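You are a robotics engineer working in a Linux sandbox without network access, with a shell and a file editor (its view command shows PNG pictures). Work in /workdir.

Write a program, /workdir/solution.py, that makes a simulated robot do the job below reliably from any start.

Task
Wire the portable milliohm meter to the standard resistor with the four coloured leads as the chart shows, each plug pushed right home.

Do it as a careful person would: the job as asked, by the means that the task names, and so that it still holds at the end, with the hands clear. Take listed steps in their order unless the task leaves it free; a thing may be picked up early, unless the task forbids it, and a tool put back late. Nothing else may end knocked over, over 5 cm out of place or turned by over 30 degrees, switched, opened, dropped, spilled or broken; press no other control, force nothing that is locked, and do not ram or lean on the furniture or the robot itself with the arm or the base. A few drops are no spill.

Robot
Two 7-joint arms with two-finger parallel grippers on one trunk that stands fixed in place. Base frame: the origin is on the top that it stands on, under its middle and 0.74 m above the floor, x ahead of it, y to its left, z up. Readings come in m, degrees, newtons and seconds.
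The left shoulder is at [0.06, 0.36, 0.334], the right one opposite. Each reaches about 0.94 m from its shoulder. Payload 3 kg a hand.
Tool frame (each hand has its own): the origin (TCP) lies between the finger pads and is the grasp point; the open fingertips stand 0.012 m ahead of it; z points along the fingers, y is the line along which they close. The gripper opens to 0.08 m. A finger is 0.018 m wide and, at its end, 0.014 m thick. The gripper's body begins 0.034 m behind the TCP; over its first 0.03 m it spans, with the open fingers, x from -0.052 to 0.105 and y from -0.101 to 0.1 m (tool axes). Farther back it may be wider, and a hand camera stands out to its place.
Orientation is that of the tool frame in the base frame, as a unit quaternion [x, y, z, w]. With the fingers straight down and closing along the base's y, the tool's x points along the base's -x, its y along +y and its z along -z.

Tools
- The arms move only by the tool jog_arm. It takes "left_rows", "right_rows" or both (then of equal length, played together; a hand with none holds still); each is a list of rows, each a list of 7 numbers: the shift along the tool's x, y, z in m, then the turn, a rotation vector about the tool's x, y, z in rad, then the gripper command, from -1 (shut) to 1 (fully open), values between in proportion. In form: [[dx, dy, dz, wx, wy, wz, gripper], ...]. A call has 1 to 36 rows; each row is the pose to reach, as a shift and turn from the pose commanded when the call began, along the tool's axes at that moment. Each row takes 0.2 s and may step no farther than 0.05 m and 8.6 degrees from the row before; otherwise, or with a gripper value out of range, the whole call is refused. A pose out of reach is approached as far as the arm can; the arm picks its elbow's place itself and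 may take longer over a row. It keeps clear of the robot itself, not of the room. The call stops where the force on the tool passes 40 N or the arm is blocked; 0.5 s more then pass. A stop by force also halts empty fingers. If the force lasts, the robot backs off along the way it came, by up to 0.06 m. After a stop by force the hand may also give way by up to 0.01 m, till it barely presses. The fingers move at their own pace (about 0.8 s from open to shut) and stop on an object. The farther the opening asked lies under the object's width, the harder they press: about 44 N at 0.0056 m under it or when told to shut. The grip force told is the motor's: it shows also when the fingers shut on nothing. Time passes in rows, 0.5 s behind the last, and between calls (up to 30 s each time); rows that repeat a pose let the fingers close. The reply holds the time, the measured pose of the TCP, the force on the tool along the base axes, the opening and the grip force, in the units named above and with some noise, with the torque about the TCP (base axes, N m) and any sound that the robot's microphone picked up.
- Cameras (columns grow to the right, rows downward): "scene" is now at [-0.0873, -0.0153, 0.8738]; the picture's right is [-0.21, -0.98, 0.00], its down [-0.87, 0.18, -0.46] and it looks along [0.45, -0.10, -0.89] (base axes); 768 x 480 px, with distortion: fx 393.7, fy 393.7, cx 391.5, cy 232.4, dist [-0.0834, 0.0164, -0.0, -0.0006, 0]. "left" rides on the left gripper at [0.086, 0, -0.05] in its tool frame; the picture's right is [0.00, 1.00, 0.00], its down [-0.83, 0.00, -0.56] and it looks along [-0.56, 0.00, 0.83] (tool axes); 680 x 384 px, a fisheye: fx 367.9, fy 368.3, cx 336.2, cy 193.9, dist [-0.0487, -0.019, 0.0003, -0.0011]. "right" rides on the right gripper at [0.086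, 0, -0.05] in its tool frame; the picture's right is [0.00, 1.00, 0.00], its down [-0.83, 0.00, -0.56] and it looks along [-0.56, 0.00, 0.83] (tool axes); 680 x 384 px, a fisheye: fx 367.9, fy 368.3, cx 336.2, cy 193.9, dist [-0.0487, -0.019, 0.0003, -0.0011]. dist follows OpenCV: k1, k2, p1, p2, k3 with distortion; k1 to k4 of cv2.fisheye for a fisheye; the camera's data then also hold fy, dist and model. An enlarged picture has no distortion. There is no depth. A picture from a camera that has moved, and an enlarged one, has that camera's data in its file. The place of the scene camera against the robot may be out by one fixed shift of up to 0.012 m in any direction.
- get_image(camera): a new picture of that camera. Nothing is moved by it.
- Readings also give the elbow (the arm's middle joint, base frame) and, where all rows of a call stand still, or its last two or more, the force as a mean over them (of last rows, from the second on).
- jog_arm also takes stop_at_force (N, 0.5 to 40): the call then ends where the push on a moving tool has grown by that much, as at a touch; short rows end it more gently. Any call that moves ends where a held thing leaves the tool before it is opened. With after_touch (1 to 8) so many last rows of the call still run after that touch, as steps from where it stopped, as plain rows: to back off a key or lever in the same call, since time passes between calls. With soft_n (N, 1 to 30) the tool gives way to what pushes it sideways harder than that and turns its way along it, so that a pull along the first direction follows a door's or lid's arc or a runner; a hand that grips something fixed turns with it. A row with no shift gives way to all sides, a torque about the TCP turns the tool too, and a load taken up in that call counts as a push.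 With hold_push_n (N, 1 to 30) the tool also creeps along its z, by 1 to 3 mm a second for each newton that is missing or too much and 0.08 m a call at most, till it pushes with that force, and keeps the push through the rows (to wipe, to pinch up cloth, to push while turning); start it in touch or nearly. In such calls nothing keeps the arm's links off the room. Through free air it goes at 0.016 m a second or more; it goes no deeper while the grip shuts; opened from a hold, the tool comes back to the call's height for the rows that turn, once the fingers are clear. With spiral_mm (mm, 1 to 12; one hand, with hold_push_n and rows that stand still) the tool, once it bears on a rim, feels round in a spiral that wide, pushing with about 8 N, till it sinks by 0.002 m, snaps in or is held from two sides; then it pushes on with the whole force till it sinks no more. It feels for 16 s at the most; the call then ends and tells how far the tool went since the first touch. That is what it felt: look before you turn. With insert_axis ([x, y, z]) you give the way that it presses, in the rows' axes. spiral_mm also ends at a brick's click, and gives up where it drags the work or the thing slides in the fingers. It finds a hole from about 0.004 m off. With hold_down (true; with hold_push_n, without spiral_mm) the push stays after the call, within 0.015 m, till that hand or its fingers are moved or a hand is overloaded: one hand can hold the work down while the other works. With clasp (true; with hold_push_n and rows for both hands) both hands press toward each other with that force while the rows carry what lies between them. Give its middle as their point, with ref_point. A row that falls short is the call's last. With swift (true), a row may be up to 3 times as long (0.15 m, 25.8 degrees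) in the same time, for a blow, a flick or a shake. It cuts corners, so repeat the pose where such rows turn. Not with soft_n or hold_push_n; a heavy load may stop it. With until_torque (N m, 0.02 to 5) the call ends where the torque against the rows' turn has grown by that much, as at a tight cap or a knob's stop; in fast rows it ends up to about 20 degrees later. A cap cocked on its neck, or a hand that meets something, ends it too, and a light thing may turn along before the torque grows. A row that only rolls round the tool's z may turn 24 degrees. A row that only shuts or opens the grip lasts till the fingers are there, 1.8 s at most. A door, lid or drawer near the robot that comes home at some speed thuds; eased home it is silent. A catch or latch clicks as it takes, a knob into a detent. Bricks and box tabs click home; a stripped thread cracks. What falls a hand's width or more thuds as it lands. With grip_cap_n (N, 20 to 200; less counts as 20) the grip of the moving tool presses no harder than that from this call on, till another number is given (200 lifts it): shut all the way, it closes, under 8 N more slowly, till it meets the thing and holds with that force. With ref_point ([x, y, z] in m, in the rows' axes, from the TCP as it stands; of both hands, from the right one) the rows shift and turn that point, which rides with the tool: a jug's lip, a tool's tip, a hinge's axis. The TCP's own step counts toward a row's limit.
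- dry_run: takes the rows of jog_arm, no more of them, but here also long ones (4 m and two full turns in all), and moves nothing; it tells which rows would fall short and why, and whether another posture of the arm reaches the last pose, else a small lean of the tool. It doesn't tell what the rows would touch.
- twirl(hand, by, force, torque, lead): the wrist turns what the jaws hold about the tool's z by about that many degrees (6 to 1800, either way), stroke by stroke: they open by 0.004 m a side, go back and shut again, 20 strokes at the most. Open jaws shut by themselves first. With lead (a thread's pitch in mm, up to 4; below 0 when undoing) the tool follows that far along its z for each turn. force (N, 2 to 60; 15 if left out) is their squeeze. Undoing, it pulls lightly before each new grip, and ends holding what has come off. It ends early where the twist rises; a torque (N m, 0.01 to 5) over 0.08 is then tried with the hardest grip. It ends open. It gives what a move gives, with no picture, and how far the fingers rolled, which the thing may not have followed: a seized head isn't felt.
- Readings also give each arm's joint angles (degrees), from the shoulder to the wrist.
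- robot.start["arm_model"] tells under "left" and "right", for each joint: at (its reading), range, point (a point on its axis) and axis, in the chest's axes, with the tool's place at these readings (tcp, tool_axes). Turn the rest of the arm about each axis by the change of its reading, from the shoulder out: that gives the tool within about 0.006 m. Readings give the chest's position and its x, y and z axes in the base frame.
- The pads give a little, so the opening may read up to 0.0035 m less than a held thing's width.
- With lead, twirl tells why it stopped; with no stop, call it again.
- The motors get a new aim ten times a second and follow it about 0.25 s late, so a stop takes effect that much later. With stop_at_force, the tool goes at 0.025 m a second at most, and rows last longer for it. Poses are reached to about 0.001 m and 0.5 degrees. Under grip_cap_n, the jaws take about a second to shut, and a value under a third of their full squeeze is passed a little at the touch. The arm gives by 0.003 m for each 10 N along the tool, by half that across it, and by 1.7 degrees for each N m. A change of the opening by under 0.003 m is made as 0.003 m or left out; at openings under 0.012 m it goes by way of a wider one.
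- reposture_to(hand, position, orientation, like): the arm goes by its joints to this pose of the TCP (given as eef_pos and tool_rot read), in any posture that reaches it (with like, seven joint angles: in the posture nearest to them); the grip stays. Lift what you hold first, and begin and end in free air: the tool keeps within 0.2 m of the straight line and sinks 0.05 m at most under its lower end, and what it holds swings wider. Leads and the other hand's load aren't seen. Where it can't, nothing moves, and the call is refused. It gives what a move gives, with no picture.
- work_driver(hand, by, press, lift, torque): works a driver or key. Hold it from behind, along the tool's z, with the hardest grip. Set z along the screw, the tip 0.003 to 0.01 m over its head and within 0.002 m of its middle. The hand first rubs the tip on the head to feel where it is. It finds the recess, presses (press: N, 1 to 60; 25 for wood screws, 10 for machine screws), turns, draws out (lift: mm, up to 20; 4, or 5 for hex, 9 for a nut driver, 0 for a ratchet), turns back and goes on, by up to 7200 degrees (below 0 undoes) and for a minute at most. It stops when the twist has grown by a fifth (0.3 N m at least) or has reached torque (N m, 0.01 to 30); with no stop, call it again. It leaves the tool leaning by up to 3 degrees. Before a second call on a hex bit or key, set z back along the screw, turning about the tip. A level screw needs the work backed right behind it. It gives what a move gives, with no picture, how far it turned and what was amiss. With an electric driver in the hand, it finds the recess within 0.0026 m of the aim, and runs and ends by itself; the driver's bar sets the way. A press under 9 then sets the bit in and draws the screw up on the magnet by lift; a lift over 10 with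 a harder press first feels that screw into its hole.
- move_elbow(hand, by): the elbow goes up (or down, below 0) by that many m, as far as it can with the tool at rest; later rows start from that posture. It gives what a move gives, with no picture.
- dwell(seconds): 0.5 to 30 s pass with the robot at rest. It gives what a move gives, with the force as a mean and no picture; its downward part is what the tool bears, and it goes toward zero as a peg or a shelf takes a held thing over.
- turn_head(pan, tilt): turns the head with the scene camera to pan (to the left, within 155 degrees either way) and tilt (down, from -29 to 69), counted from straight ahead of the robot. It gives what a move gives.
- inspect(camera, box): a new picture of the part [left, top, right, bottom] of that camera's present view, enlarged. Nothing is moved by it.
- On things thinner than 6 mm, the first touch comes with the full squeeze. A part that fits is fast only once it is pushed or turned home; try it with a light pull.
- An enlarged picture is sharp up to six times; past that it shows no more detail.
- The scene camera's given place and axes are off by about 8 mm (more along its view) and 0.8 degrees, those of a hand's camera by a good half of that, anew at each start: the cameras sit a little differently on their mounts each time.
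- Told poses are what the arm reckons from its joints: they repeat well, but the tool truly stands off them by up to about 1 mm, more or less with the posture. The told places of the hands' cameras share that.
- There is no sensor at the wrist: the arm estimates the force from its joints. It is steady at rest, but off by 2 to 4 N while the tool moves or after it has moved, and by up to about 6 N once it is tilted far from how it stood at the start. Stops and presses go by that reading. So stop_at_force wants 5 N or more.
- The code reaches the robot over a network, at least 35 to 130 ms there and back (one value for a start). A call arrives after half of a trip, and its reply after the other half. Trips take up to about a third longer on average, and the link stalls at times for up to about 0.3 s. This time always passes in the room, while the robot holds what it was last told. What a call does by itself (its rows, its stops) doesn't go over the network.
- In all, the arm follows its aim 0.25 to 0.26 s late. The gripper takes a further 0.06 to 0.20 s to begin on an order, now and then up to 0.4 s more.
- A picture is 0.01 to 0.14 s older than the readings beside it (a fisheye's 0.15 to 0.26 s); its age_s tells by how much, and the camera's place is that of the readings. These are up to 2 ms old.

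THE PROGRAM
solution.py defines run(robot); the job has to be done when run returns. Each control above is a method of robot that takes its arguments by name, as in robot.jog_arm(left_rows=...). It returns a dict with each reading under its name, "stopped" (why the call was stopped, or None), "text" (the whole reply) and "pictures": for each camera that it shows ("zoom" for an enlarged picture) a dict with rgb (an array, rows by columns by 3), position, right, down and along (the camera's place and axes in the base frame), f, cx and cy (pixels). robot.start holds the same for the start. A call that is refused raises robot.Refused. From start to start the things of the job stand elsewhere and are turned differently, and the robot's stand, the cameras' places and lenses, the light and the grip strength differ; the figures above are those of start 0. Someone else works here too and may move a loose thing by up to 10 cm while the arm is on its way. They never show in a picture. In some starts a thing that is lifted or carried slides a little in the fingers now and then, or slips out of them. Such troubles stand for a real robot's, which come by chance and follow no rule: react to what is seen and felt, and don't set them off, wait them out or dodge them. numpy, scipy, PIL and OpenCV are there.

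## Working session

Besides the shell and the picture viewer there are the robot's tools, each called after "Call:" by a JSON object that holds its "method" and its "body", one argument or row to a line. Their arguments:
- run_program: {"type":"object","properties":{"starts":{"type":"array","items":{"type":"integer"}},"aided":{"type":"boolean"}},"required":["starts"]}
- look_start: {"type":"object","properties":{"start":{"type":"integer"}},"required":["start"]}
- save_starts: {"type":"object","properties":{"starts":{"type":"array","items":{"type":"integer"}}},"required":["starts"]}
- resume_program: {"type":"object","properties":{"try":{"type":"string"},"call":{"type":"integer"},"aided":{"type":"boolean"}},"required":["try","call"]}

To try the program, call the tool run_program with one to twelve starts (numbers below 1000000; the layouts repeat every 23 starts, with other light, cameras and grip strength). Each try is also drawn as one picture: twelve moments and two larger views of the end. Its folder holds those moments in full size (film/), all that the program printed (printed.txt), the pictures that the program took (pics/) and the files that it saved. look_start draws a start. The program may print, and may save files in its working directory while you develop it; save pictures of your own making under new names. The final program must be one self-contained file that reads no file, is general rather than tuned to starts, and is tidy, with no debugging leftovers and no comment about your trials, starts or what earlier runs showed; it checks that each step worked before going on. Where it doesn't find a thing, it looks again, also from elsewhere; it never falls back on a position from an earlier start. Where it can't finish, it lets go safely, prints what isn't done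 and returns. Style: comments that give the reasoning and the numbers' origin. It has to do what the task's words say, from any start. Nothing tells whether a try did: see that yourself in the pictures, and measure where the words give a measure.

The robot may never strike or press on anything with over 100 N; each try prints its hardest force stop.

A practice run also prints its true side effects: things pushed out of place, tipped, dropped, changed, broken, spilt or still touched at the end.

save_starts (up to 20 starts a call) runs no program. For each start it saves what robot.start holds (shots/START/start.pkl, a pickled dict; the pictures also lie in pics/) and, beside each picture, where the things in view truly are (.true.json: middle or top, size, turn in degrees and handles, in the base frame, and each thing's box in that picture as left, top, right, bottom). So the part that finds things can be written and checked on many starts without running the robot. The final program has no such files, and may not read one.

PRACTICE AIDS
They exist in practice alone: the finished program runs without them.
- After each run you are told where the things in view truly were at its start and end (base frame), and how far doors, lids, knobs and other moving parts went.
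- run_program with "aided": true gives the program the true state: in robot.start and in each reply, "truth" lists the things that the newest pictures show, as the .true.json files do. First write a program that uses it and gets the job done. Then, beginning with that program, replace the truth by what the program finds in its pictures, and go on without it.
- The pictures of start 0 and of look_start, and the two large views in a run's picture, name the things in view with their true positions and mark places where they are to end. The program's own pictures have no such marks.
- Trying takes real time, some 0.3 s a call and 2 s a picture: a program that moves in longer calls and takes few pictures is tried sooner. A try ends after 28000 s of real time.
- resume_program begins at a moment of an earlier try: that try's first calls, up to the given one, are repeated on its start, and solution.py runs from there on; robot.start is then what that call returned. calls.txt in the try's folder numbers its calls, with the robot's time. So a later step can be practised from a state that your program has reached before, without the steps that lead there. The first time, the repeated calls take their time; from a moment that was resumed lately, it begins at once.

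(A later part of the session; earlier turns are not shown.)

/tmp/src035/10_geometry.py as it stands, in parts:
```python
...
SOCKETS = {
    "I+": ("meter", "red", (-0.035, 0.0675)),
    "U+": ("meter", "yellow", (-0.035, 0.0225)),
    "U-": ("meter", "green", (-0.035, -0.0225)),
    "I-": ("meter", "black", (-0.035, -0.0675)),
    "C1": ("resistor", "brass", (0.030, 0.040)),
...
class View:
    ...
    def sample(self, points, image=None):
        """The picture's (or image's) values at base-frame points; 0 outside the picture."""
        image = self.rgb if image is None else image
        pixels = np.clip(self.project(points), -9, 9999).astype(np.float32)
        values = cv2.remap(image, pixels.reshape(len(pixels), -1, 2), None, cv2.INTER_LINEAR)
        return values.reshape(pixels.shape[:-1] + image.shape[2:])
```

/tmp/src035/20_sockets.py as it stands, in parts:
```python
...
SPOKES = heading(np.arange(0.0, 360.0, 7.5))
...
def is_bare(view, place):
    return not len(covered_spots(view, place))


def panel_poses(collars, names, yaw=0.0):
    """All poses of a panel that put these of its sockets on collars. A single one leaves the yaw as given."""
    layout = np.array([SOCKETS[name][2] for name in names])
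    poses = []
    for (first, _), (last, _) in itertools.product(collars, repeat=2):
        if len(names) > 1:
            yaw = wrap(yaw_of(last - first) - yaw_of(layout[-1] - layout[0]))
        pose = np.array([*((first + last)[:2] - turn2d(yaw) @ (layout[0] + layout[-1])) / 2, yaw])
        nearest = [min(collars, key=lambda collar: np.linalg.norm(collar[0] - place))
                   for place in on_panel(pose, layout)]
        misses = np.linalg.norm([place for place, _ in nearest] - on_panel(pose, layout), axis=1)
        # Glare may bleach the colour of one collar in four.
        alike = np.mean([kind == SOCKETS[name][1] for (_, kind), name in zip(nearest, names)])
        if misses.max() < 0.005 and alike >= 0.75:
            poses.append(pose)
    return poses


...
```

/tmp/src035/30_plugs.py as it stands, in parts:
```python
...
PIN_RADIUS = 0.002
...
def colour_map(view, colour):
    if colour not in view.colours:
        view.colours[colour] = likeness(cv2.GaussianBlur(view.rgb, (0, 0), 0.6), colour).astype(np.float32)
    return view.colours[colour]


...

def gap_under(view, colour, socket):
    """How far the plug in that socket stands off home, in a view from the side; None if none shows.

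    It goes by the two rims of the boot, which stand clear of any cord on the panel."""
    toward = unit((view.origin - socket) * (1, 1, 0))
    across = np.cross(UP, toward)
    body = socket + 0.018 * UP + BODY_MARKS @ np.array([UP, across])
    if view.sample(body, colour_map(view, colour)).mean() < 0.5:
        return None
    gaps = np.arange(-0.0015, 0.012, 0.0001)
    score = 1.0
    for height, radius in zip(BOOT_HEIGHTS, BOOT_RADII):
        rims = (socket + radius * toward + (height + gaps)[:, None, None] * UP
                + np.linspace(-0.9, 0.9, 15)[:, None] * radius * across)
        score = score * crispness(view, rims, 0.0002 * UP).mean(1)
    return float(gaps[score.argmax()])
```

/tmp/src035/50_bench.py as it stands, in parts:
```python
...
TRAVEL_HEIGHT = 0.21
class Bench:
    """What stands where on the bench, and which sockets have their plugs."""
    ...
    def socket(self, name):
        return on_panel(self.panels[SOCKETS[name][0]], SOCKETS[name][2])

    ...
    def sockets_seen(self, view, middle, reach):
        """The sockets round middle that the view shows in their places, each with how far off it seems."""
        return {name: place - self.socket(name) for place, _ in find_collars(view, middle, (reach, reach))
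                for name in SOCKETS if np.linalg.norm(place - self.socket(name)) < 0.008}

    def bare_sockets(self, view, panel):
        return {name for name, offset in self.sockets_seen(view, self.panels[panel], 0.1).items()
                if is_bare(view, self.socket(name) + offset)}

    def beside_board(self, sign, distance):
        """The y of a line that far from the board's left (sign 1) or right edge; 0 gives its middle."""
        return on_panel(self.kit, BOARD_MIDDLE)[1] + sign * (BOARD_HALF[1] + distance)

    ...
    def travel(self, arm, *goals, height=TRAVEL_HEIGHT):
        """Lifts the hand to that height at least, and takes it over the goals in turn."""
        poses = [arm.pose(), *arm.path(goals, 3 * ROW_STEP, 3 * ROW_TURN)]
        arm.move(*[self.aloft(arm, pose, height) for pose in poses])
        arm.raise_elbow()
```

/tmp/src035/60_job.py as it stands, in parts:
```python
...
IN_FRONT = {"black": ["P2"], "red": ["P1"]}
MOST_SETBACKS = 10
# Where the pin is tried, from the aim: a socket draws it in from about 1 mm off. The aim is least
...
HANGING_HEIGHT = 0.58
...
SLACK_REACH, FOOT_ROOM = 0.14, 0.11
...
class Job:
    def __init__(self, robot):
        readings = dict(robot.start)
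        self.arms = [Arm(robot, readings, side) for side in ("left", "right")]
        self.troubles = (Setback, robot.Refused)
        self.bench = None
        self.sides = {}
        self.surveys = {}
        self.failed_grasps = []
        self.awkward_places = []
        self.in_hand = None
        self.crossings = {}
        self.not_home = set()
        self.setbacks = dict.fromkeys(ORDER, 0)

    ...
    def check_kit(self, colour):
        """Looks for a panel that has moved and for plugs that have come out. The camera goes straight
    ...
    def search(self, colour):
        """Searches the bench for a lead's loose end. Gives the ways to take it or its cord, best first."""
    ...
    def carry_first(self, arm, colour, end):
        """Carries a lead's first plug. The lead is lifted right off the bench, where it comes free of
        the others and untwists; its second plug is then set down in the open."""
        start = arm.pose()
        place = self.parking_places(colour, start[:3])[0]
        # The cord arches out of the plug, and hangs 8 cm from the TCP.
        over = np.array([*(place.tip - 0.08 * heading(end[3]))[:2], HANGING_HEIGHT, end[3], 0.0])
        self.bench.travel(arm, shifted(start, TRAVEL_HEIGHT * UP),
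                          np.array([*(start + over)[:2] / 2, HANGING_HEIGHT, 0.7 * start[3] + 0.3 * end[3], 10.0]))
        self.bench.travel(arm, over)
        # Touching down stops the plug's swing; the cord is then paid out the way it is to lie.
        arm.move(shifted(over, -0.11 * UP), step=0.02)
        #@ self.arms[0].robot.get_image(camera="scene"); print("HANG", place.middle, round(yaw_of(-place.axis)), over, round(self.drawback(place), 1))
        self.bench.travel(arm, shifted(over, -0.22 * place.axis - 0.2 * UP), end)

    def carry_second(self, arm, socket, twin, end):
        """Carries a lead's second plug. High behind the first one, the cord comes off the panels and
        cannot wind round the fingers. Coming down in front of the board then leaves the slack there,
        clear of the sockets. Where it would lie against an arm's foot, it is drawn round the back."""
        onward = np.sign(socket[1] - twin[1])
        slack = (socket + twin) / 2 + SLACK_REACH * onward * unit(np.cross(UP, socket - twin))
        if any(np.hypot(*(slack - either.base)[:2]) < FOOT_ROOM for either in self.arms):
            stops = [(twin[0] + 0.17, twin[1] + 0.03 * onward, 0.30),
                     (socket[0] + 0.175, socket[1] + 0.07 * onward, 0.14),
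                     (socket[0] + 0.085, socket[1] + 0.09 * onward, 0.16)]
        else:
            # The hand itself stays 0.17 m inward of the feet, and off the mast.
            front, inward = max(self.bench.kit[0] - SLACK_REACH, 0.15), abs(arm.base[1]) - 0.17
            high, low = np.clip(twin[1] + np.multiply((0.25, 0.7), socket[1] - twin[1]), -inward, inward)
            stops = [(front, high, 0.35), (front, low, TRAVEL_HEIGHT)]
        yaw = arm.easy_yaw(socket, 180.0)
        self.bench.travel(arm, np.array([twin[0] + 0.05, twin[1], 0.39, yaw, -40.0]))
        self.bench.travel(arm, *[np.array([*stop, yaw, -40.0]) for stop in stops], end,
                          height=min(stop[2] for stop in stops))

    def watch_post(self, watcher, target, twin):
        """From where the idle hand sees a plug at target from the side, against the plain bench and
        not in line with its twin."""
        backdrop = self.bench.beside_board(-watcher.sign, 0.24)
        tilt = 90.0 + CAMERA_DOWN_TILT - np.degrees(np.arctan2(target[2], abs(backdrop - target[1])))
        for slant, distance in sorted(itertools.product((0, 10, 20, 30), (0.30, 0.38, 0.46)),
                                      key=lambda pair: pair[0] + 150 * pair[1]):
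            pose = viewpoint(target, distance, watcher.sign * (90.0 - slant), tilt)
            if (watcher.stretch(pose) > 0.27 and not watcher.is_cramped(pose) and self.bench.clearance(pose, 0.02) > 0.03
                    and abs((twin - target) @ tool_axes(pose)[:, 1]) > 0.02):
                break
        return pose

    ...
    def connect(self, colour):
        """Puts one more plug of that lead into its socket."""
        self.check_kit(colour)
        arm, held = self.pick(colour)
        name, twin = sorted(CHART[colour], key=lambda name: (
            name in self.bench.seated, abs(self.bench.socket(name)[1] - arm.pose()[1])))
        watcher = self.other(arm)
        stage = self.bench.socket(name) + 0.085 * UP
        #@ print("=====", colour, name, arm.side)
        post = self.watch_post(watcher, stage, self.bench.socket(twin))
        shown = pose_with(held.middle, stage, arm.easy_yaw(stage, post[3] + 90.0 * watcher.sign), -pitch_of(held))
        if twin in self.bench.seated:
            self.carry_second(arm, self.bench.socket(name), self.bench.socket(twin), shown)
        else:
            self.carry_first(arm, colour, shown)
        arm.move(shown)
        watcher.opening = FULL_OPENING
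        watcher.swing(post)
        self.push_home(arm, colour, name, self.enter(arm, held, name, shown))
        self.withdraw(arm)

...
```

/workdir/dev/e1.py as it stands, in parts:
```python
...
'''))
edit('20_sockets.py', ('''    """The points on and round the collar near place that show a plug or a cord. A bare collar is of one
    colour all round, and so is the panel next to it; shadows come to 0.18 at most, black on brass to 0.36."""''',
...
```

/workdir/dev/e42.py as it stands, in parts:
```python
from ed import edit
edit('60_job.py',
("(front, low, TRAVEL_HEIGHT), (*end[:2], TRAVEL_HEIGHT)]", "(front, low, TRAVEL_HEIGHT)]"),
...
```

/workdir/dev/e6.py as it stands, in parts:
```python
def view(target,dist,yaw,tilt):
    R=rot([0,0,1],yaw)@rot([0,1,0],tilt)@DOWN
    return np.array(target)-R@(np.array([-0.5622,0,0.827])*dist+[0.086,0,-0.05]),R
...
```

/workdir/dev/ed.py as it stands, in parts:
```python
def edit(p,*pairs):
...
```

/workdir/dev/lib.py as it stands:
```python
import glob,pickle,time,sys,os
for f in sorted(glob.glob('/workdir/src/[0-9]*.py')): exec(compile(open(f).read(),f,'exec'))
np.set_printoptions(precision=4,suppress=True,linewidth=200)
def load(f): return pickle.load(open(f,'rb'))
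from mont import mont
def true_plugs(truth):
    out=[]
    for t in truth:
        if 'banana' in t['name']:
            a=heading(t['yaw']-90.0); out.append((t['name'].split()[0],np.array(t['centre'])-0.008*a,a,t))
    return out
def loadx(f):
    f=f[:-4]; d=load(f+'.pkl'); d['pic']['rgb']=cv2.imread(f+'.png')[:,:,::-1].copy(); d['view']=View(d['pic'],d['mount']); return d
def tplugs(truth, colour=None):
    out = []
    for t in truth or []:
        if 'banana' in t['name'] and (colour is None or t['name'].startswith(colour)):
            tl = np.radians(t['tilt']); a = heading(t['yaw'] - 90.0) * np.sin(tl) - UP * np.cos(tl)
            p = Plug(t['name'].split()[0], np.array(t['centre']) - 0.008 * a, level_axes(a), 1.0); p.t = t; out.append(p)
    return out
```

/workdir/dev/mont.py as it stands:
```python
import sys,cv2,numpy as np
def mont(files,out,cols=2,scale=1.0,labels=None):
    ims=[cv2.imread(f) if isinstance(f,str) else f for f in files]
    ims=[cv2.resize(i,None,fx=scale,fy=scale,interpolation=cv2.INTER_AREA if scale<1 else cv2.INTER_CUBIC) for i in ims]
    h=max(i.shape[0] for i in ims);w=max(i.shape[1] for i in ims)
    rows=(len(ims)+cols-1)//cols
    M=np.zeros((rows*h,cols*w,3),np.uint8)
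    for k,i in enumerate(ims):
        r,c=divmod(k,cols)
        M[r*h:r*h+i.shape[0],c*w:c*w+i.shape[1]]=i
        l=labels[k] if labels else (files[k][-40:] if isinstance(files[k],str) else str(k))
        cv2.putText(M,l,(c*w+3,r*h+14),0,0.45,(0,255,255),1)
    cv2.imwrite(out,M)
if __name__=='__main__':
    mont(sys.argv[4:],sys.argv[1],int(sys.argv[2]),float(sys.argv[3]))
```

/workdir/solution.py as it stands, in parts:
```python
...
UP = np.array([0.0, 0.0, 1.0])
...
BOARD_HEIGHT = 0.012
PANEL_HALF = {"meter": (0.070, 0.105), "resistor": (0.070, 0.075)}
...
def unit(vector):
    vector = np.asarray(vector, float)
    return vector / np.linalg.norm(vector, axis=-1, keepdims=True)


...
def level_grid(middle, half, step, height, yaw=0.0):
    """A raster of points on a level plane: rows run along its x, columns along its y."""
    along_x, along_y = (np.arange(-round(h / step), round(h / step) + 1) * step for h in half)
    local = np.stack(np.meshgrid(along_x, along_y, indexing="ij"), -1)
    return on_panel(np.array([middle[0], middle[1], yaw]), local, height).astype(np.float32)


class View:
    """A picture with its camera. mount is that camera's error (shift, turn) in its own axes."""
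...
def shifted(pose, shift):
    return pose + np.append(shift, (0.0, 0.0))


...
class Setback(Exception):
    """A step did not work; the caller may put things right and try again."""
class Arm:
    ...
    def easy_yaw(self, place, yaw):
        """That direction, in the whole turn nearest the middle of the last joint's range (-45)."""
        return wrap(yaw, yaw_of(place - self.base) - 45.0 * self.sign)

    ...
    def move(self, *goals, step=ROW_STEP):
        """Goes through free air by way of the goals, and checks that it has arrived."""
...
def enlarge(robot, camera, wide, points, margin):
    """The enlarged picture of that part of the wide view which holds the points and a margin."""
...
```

View /tmp/m.png

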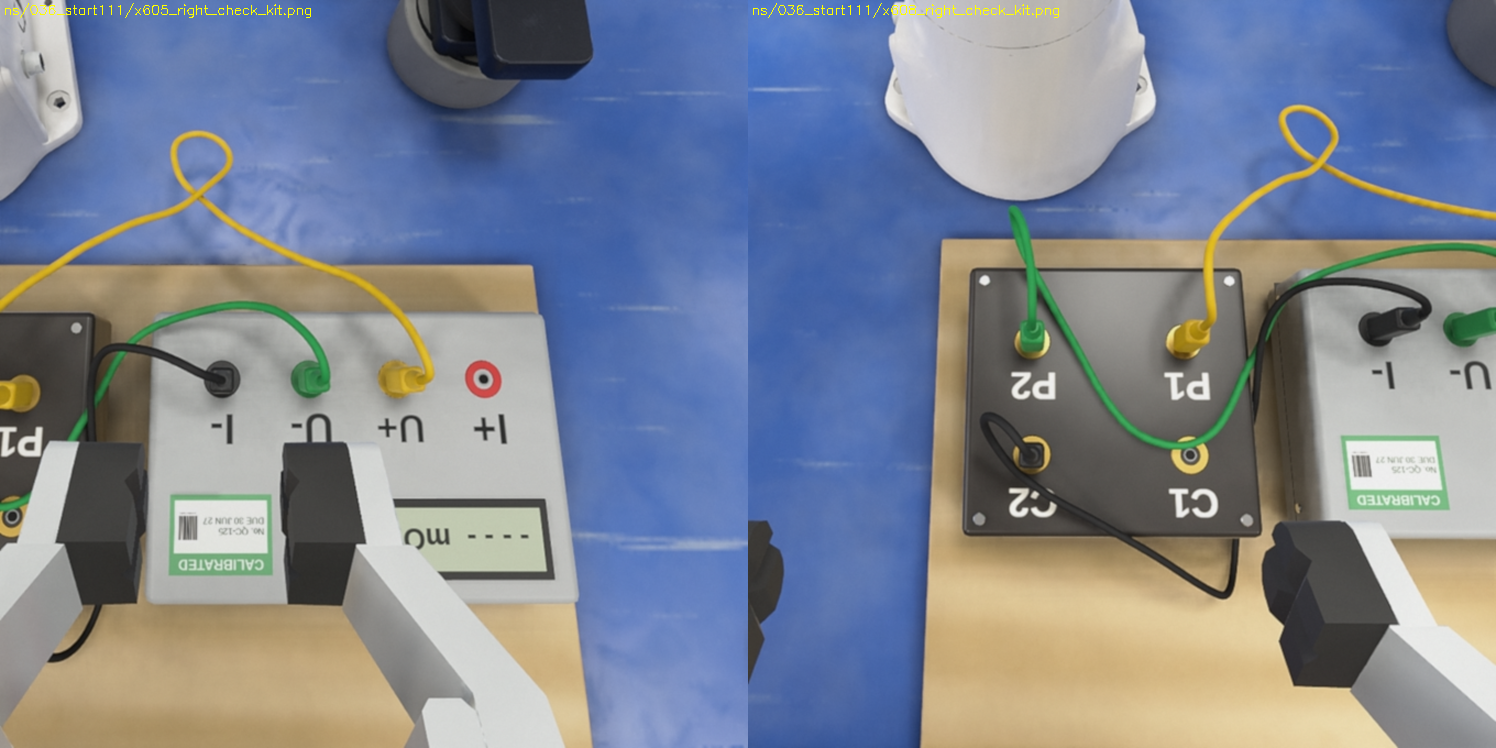

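```bash
cd /workdir/dev; nproc; cat > t42.py <<'E'
from lib import *
from multiprocessing import Pool
def one(f):
    try: d=loadx(f)
    except Exception: return []
    v=d['view']; out=[]
    b=d['bench']; b=b if isinstance(b,Bench) else Bench(b[0] if isinstance(b,(tuple,list)) else b)
    plugs=[np.array(t['centre']) for t in d['truth'] or [] if 'banana' in t['name']]
    panel=min(b.panels,key=lambda p:np.linalg.norm(b.panels[p][:2]-v.origin[:2]))
    for name,off in b.sockets_seen(v,b.panels[panel],0.1).items():
        s=b.socket(name)+off
        if not is_bare(v,s): continue
        seated=any(np.linalg.norm(p-s)<0.012 for p in plugs)
        bore,eye=(np.median(v.sample(s+SPOKES[:,None]*r).min(2)) for r in (0.0007,0.0035))
        out.append((name,seated,float((eye+10)/(bore+10)),float(np.hypot(*(s-v.origin)[:2])),f))
    return out
if __name__=='__main__':
    cv2.setNumThreads(1)
    fs=sorted(glob.glob('../runs/03[0-6]*/x*check_kit.png'))
    print(len(fs))
    res=sum(Pool(os.cpu_count()).map(one,fs),[])
    for n in SOCKETS:
        r=np.array([x[2] for x in res if x[0]==n and not x[1]])
        print(n,len(r),np.percentile(r,[0,1,5,50]).round(2), 'seated:',[(round(x[2],2),round(x[3],3),x[4][8:26]) for x in res if x[0]==n and x[1]])
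E
time python3 t42.py
```

```text
2
978multiprocessing.pool.RemoteTraceback: 
"""
Traceback (most recent call last):
  File "/workdir/dev/t42.py", line 7, in one
    b=d['bench']; b=b if isinstance(b,Bench) else Bench(b[0] if isinstance(b,(tuple,list)) else b)
                                                  ~~~~~^^^^^^^^^^^^^^^^^^^^^^^^^^^^^^^^^^^^^^^^^^^
  File "/workdir/src/50_bench.py", line 19, in __init__
    self.kit = panels["meter"]
               ~~~~~~^^^^^^^^^
KeyError: 'meter'
"""

The above exception was the direct cause of the following exception:

Traceback (most recent call last):
  File "/workdir/dev/t42.py", line 21, in <module>
    res=sum(Pool(os.cpu_count()).map(one,fs),[])
            ~~~~~~~~~~~~~~~~~~~~~~~~^^^^^^^^
KeyError: 'meter'

real	0m0.895s
user	0m0.797s
sys	0m0.192s
```

```bash
cd /workdir/dev; grep -n "bench" wrap.py; sed -i "s/b=b if isinstance(b,Bench) else Bench(b\[0\] if isinstance(b,(tuple,list)) else b)/b=Bench(b['panels'])/" t42.py; time python3 t42.py
```

```text
36:                arm = ARMS.get(k['camera']); b = JOBS[0].bench if JOBS else None
37:                pickle.dump(dict(pic=p, truth=s.truth, state=dict(s.state), mount=arm.mount if arm else np.zeros(6), mounts={h: a.mount for h, a in ARMS.items()}, bench=dict(vars(b)) if b else None), open(f + '.pkl', 'wb'))
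978
I+ 422 [2.38 2.4  2.6  3.75] seated: []
U+ 189 [2.21 2.35 2.41 2.77] seated: []
U- 142 [2.42 2.43 2.47 2.66] seated: []
I- 363 [2.44 2.47 2.52 3.16] seated: [(1.62, 0.004, '036_start111/x1176'), (1.61, 0.005, '036_start111/x1290'), (1.65, 0.004, '036_start111/x1411'), (1.73, 0.004, '036_start111/x605_'), (1.56, 0.004, '036_start111/x611_'), (1.63, 0.004, '036_start111/x731_'), (1.59, 0.004, '036_start111/x851_'), (1.56, 0.004, '036_start111/x969_')]
C1 388 [1.56 1.61 1.67 1.92] seated: []
P1 236 [0.72 0.73 0.83 1.71] seated: []
C2 280 [1.66 1.69 1.78 2.14] seated: []
P2 81 [0.86 0.87 0.95 1.71] seated: []
real	0m31.827s
user	0m56.673s
sys	0m4.448s
```

```bash
cd /workdir/dev; cat > t43.py <<'E'
from lib import *
import re
n=0; hang=[]
for r in sorted(glob.glob('../runs/0[23]*')):
    fs=sorted(glob.glob(r+'/x*.pkl'), key=lambda f:int(re.search(r'/x(\d+)',f)[1]))
    for i,f in enumerate(fs):
        if not f.endswith('scene_carry_first.pkl'): continue
        tr=load(f)['truth']; prev=[g for g in fs[:i] if 'look_closely' in g]
        if not tr or not prev: continue
        t0=load(prev[-1])['truth']; n+=1
        leads={t['name'].split()[0]:t for t in tr if 'test lead' in t['name']}
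        l0={t['name'].split()[0]:t for t in t0 if 'test lead' in t['name']}
        top=max(leads,key=lambda c:leads[c]['centre'][2])
        kit=load(f)['bench']['kit']
        hang.append(np.array(leads[top]['centre'][:2])-kit[:2])
        for c in leads:
            if c==top or c not in l0: continue
            mv=np.array(leads[c]['centre'])-l0[c]['centre']
            if np.linalg.norm(mv)>0.07: print(r[8:],top,c,mv.round(2),np.round(leads[c]['centre'],2),'hang',np.round(leads[top]['centre'][:2],2), 'kit',kit[:2].round(2))
print(n); h=np.array(hang)
print(np.percentile(h[h[:,1]>0],[0,10,50,90,100],axis=0).T, np.percentile(h[h[:,1]<0],[0,10,50,90,100],axis=0).T)
E
python3 t43.py; python3 - <<'E'
import json,glob
for f in sorted(glob.glob('/workdir/shots/*/pics/*scene*.true.json'))[:3]:
    d=json.load(open(f)); print(f,[ (t['name']) for t in (d if isinstance(d,list) else d.get('things',[]))])
E
```

```text
024_start11 green black [0.02 0.11 0.  ] [ 0.3  -0.41  0.  ] hang [ 0.37 -0.51] kit [0.32 0.05]
024_start21 green black [-0.11 -0.05  0.  ] [ 0.23 -0.67  0.  ] hang [ 0.32 -0.65] kit [ 0.27 -0.1 ]
025_start13 green black [-0.05 -0.06 -0.  ] [ 0.44 -0.6   0.  ] hang [ 0.31 -0.59] kit [0.32 0.05]
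025_start21 green black [-0.14 -0.07  0.  ] [ 0.21 -0.68  0.  ] hang [ 0.15 -0.72] kit [ 0.27 -0.1 ]
025_start9 yellow red [ 0.05  0.11 -0.  ] [0.42 0.45 0.  ] hang [0.43 0.4 ] kit [0.32 0.  ]
032_start44 green black [-0.13 -0.06  0.  ] [ 0.21 -0.68  0.  ] hang [ 0.18 -0.72] kit [ 0.27 -0.1 ]
032_start67 green black [-0.13 -0.07  0.  ] [ 0.21 -0.68  0.  ] hang [ 0.18 -0.72] kit [ 0.27 -0.1 ]
033_start44 black green [0.09 0.15 0.05] [ 0.31 -0.44  0.05] hang [ 0.22 -0.69] kit [ 0.27 -0.1 ]
034_start21 green black [-0.13 -0.07  0.  ] [ 0.22 -0.68  0.  ] hang [ 0.17 -0.7 ] kit [ 0.27 -0.1 ]
034_start44 green black [-0.13 -0.07  0.  ] [ 0.22 -0.68  0.  ] hang [ 0.17 -0.72] kit [ 0.27 -0.1 ]
034_start67 green black [-0.14 -0.06  0.  ] [ 0.21 -0.68  0.  ] hang [ 0.17 -0.72] kit [ 0.27 -0.1 ]
035_start113 green black [-0.14 -0.06  0.  ] [ 0.2  -0.67  0.  ] hang [ 0.17 -0.71] kit [ 0.27 -0.1 ]
035_start122 green black [0.05 0.08 0.  ] [ 0.3  -0.59  0.  ] hang [ 0.25 -0.71] kit [ 0.27 -0.1 ]
035_start136 green black [-0.12 -0.05  0.  ] [ 0.22 -0.66  0.  ] hang [ 0.17 -0.71] kit [ 0.27 -0.1 ]
035_start90 green black [-0.13 -0.07  0.  ] [ 0.21 -0.68  0.  ] hang [ 0.18 -0.72] kit [ 0.27 -0.1 ]
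036_start136 green black [-0.14 -0.21 -0.2 ] [ 0.2  -0.83 -0.19] hang [ 0.16 -0.72] kit [ 0.27 -0.1 ]
036_start76 green black [0.04 0.06 0.  ] [ 0.29 -0.6   0.  ] hang [ 0.25 -0.7 ] kit [ 0.27 -0.1 ]
036_start99 green black [0.04 0.17 0.  ] [ 0.29 -0.49  0.  ] hang [ 0.25 -0.71] kit [ 0.27 -0.1 ]
230
[[-0.0231 -0.0003  0.0808  0.1111  0.2009]
 [ 0.3164  0.3875  0.4254  0.4698  0.499 ]] [[-0.1193 -0.0522 -0.0196  0.0661  0.219 ]
 [-0.6619 -0.6236 -0.5967 -0.5624 -0.5201]]
/workdir/shots/0/pics/000_scene.true.json ['yellow test lead', 'yellow banana plug', 'yellow banana plug', 'red test lead', 'red banana plug', 'red banana plug', 'black test lead', 'black banana plug', 'black banana plug', 'green test lead', 'green banana plug', 'green banana plug', 'wiring chart', 'portable milliohm meter', 'notebook', 'four-wire kit board']
/workdir/shots/1/pics/000_scene.true.json ['yellow test lead', 'yellow banana plug', 'yellow banana plug', 'red test lead', 'red banana plug', 'red banana plug', 'black test lead', 'green test lead', 'green banana plug', 'green banana plug', 'wiring chart', 'notebook', 'tumble drum', 'standard resistor']
/workdir/shots/10/pics/000_scene.true.json ['yellow test lead', 'yellow banana plug', 'yellow banana plug', 'red test lead', 'red banana plug', 'red banana plug', 'black test lead', 'black banana plug', 'black banana plug', 'green test lead', 'green banana plug', 'green banana plug', 'wiring chart', 'notebook', 'steel tube section', 'portable milliohm meter']
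```

```bash
cd /workdir/dev; cat > e37.py <<'E'
from ed import edit
edit('20_sockets.py',('''def panel_poses(''','''def eyelet_shows(view, place):
    """Seen end on, a plug passes for a collar of its own colour, but it hides the metal eyelet. On the
    meter that is 2.2 times as bright as the bore at least; a plug's boot comes to 1.7."""
    bore, eyelet = (np.median(view.sample(place + radius * SPOKES).min(1)) + 10.0 for radius in (0.0007, 0.0035))
    return eyelet > 2.0 * bore


def panel_poses('''))
edit('50_bench.py',('''        return {name for name, offset in self.sockets_seen(view, self.panels[panel], 0.1).items()
                if is_bare(view, self.socket(name) + offset)}
''','''        return {name for name, offset in self.sockets_seen(view, self.panels[panel], 0.1).items()
                if is_bare(view, self.socket(name) + offset)
                and (SOCKETS[name][1] == "brass" or eyelet_shows(view, self.socket(name) + offset))}
'''))
edit('30_plugs.py',('''def gap_under(''','''def new_cord_length(before, after, colour, middle, half):
    """How much cord has come into a level window between two views from one place. Shadows and the
    robot's own parts change the picture too, but in patches more than 9 mm wide."""
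    step = 0.001
    grid = level_grid(middle, half, step, BOARD_HEIGHT)
    change = np.linalg.norm(np.log((after.sample(grid) + 10.0) / (before.sample(grid) + 10.0)), axis=2)
    thin = cv2.morphologyEx(change, cv2.MORPH_TOPHAT, np.ones((9, 9))) > 0.7
    return np.sum(thin & (after.sample(grid, colour_map(after, colour)) > 0.5)) * step ** 2 / (2 * PIN_RADIUS)


def gap_under('''))
edit('60_job.py',
('''MOST_SETBACKS = 10''','''MOST_SETBACKS = 12'''),
('''        readings = dict(robot.start)
''','''        readings = dict(robot.start)
        self.robot = robot
'''),
('''        the others and untwists; its second plug is then set down in the open."""''',
 '''        the others and untwists; its second plug is then set down in the open. It is lifted well in
        from the bench's edge, since a lead that lies across it comes along for a while."""'''),
('''        self.bench.travel(arm, shifted(start, TRAVEL_HEIGHT * UP),
                          np.array([*(start + over)[:2] / 2, HANGING_HEIGHT, 0.7 * start[3] + 0.3 * end[3], 10.0]))
''','''        inward = self.bench.kit[0], self.bench.beside_board(arm.sign, 0.2)
        self.bench.travel(arm, shifted(start, TRAVEL_HEIGHT * UP),
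                          np.array([*inward, HANGING_HEIGHT, 0.7 * start[3] + 0.3 * end[3], 10.0]))
'''),
(('''    def carry_second(''','''    def watch_post('''),'''    def carry_second(self, arm, colour, socket, twin, end):
        """Carries a lead's second plug. High behind the first one, the cord comes off the panels and
        cannot wind round the fingers. Coming down in front of the board then leaves the slack there,
        clear of the sockets. Where it would lie against an arm's foot, it is drawn round the back."""
        lean = arm.easy_yaw(socket, 180.0), -40.0
        self.bench.travel(arm, np.array([twin[0] + 0.05, twin[1], 0.39, *lean]))
        onward = np.sign(socket[1] - twin[1])
        slack = (socket + twin) / 2 + SLACK_REACH * onward * unit(np.cross(UP, socket - twin))
        if all(np.hypot(*(slack - either.base)[:2]) > FOOT_ROOM for either in self.arms):
            # The hand itself stays 0.17 m inward of the feet, and off the mast.
            front, inward = max(self.bench.kit[0] - SLACK_REACH, 0.15), abs(arm.base[1]) - 0.17
            high, low = np.clip(twin[1] + np.multiply((0.25, 0.7), socket[1] - twin[1]), -inward, inward)
            self.bench.travel(arm, np.array([front, high, 0.35, *lean]), np.array([front, low, TRAVEL_HEIGHT, *lean]), end)
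            return
        before = self.overview(slack)
        stops = [(twin[0] + 0.17, twin[1] + 0.03 * onward, 0.30),
                 (socket[0] + 0.175, socket[1] + 0.07 * onward, 0.14),
                 (socket[0] + 0.085, socket[1] + 0.09 * onward, 0.16)]
        self.bench.travel(arm, *[np.array([*stop, *lean]) for stop in stops], end, height=0.14)
        arm.move(end, shifted(end, -0.035 * UP), step=0.012)
        # A twisted cord springs out in front all the same. Laid down again, its plug rolls and frees the twist.
        front = self.bench.kit[0] - PANEL_HALF["meter"][0] - 0.045, (socket[1] + twin[1]) / 2
        if (new_cord_length(before, self.overview(slack), colour, front, (0.05, 0.13)) > 0.05
                and self.setbacks[colour] < MOST_SETBACKS / 2):
            raise Setback(f"the {colour} cord would come to lie against the robot")

    def overview(self, middle):
        """The bench round middle from the scene camera, which is never turned."""
        return View(enlarge(self.robot, "scene", View(self.robot.start["pictures"]["scene"]), middle, 0.2))

'''),
('''self.carry_second(arm, self.bench.socket(name)''','''self.carry_second(arm, colour, self.bench.socket(name)'''),
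)
E
cat ed.py; python3 e37.py; cd ..; grep -n -A4 'def overview' src/60_job.py; bash dev/mk.sh; python3 -c "import ast;ast.parse(open('solution.py').read())"; grep -n "^ORDER" solution.py; cat dev/mk.sh; cd dev; cat > t44.py <<'E'
from lib import *
for f in ('../runs/036_start111/x605_right_check_kit.png',sorted(glob.glob('../runs/036_start111/x0*check_kit.png'))[0]):
    d=loadx(f); b=Bench(d['bench']['panels']); print(b.bare_sockets(d['view'],'meter'))
a,b=(View(loadx(f'../runs/036_start88/x{n}_scene_carry_second.png')['pic']) for n in (562,511))
print(new_cord_length(a,b,'black',(0.152,-0.259),(0.05,0.13)))
E
python3 t44.py
```

```text
def edit(p,*pairs):
    p='/workdir/src/'+p; s=open(p).read()
    for a,b in pairs:
        if isinstance(a,tuple):
            i=s.index(a[0]); j=s.index(a[1],i) if a[1] else len(s); s=s[:i]+b+s[j:]
        else:
            assert s.count(a)==1,(p,a,s.count(a)); s=s.replace(a,b)
    open(p,'w').write(s)
354:    def overview(self, middle):
355-        """The bench round middle from the scene camera, which is never turned."""
356-        return View(enlarge(self.robot, "scene", View(self.robot.start["pictures"]["scene"]), middle, 0.2))
357-
358-    def watch_post(self, watcher, target, twin):
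1635 solution.py
975:ORDER = ("green", "yellow", "black", "red")
#!/bin/bash
# usage: mk.sh [extra files]; builds the practice solution.  mk.sh final: the clean one
cd /workdir
if [ "$1" = final ]; then cat src/[0-9]*.py | grep -v '^ *#@' > solution.py
else cat src/[0-9]*.py "$@" dev/wrap.py | sed 's/^\( *\)#@ /\1/' > solution.py; fi
python3 -m py_compile solution.py && wc -l solution.py
{'I+'}
{'I-', 'I+', 'U-', 'U+'}
0.11925
```

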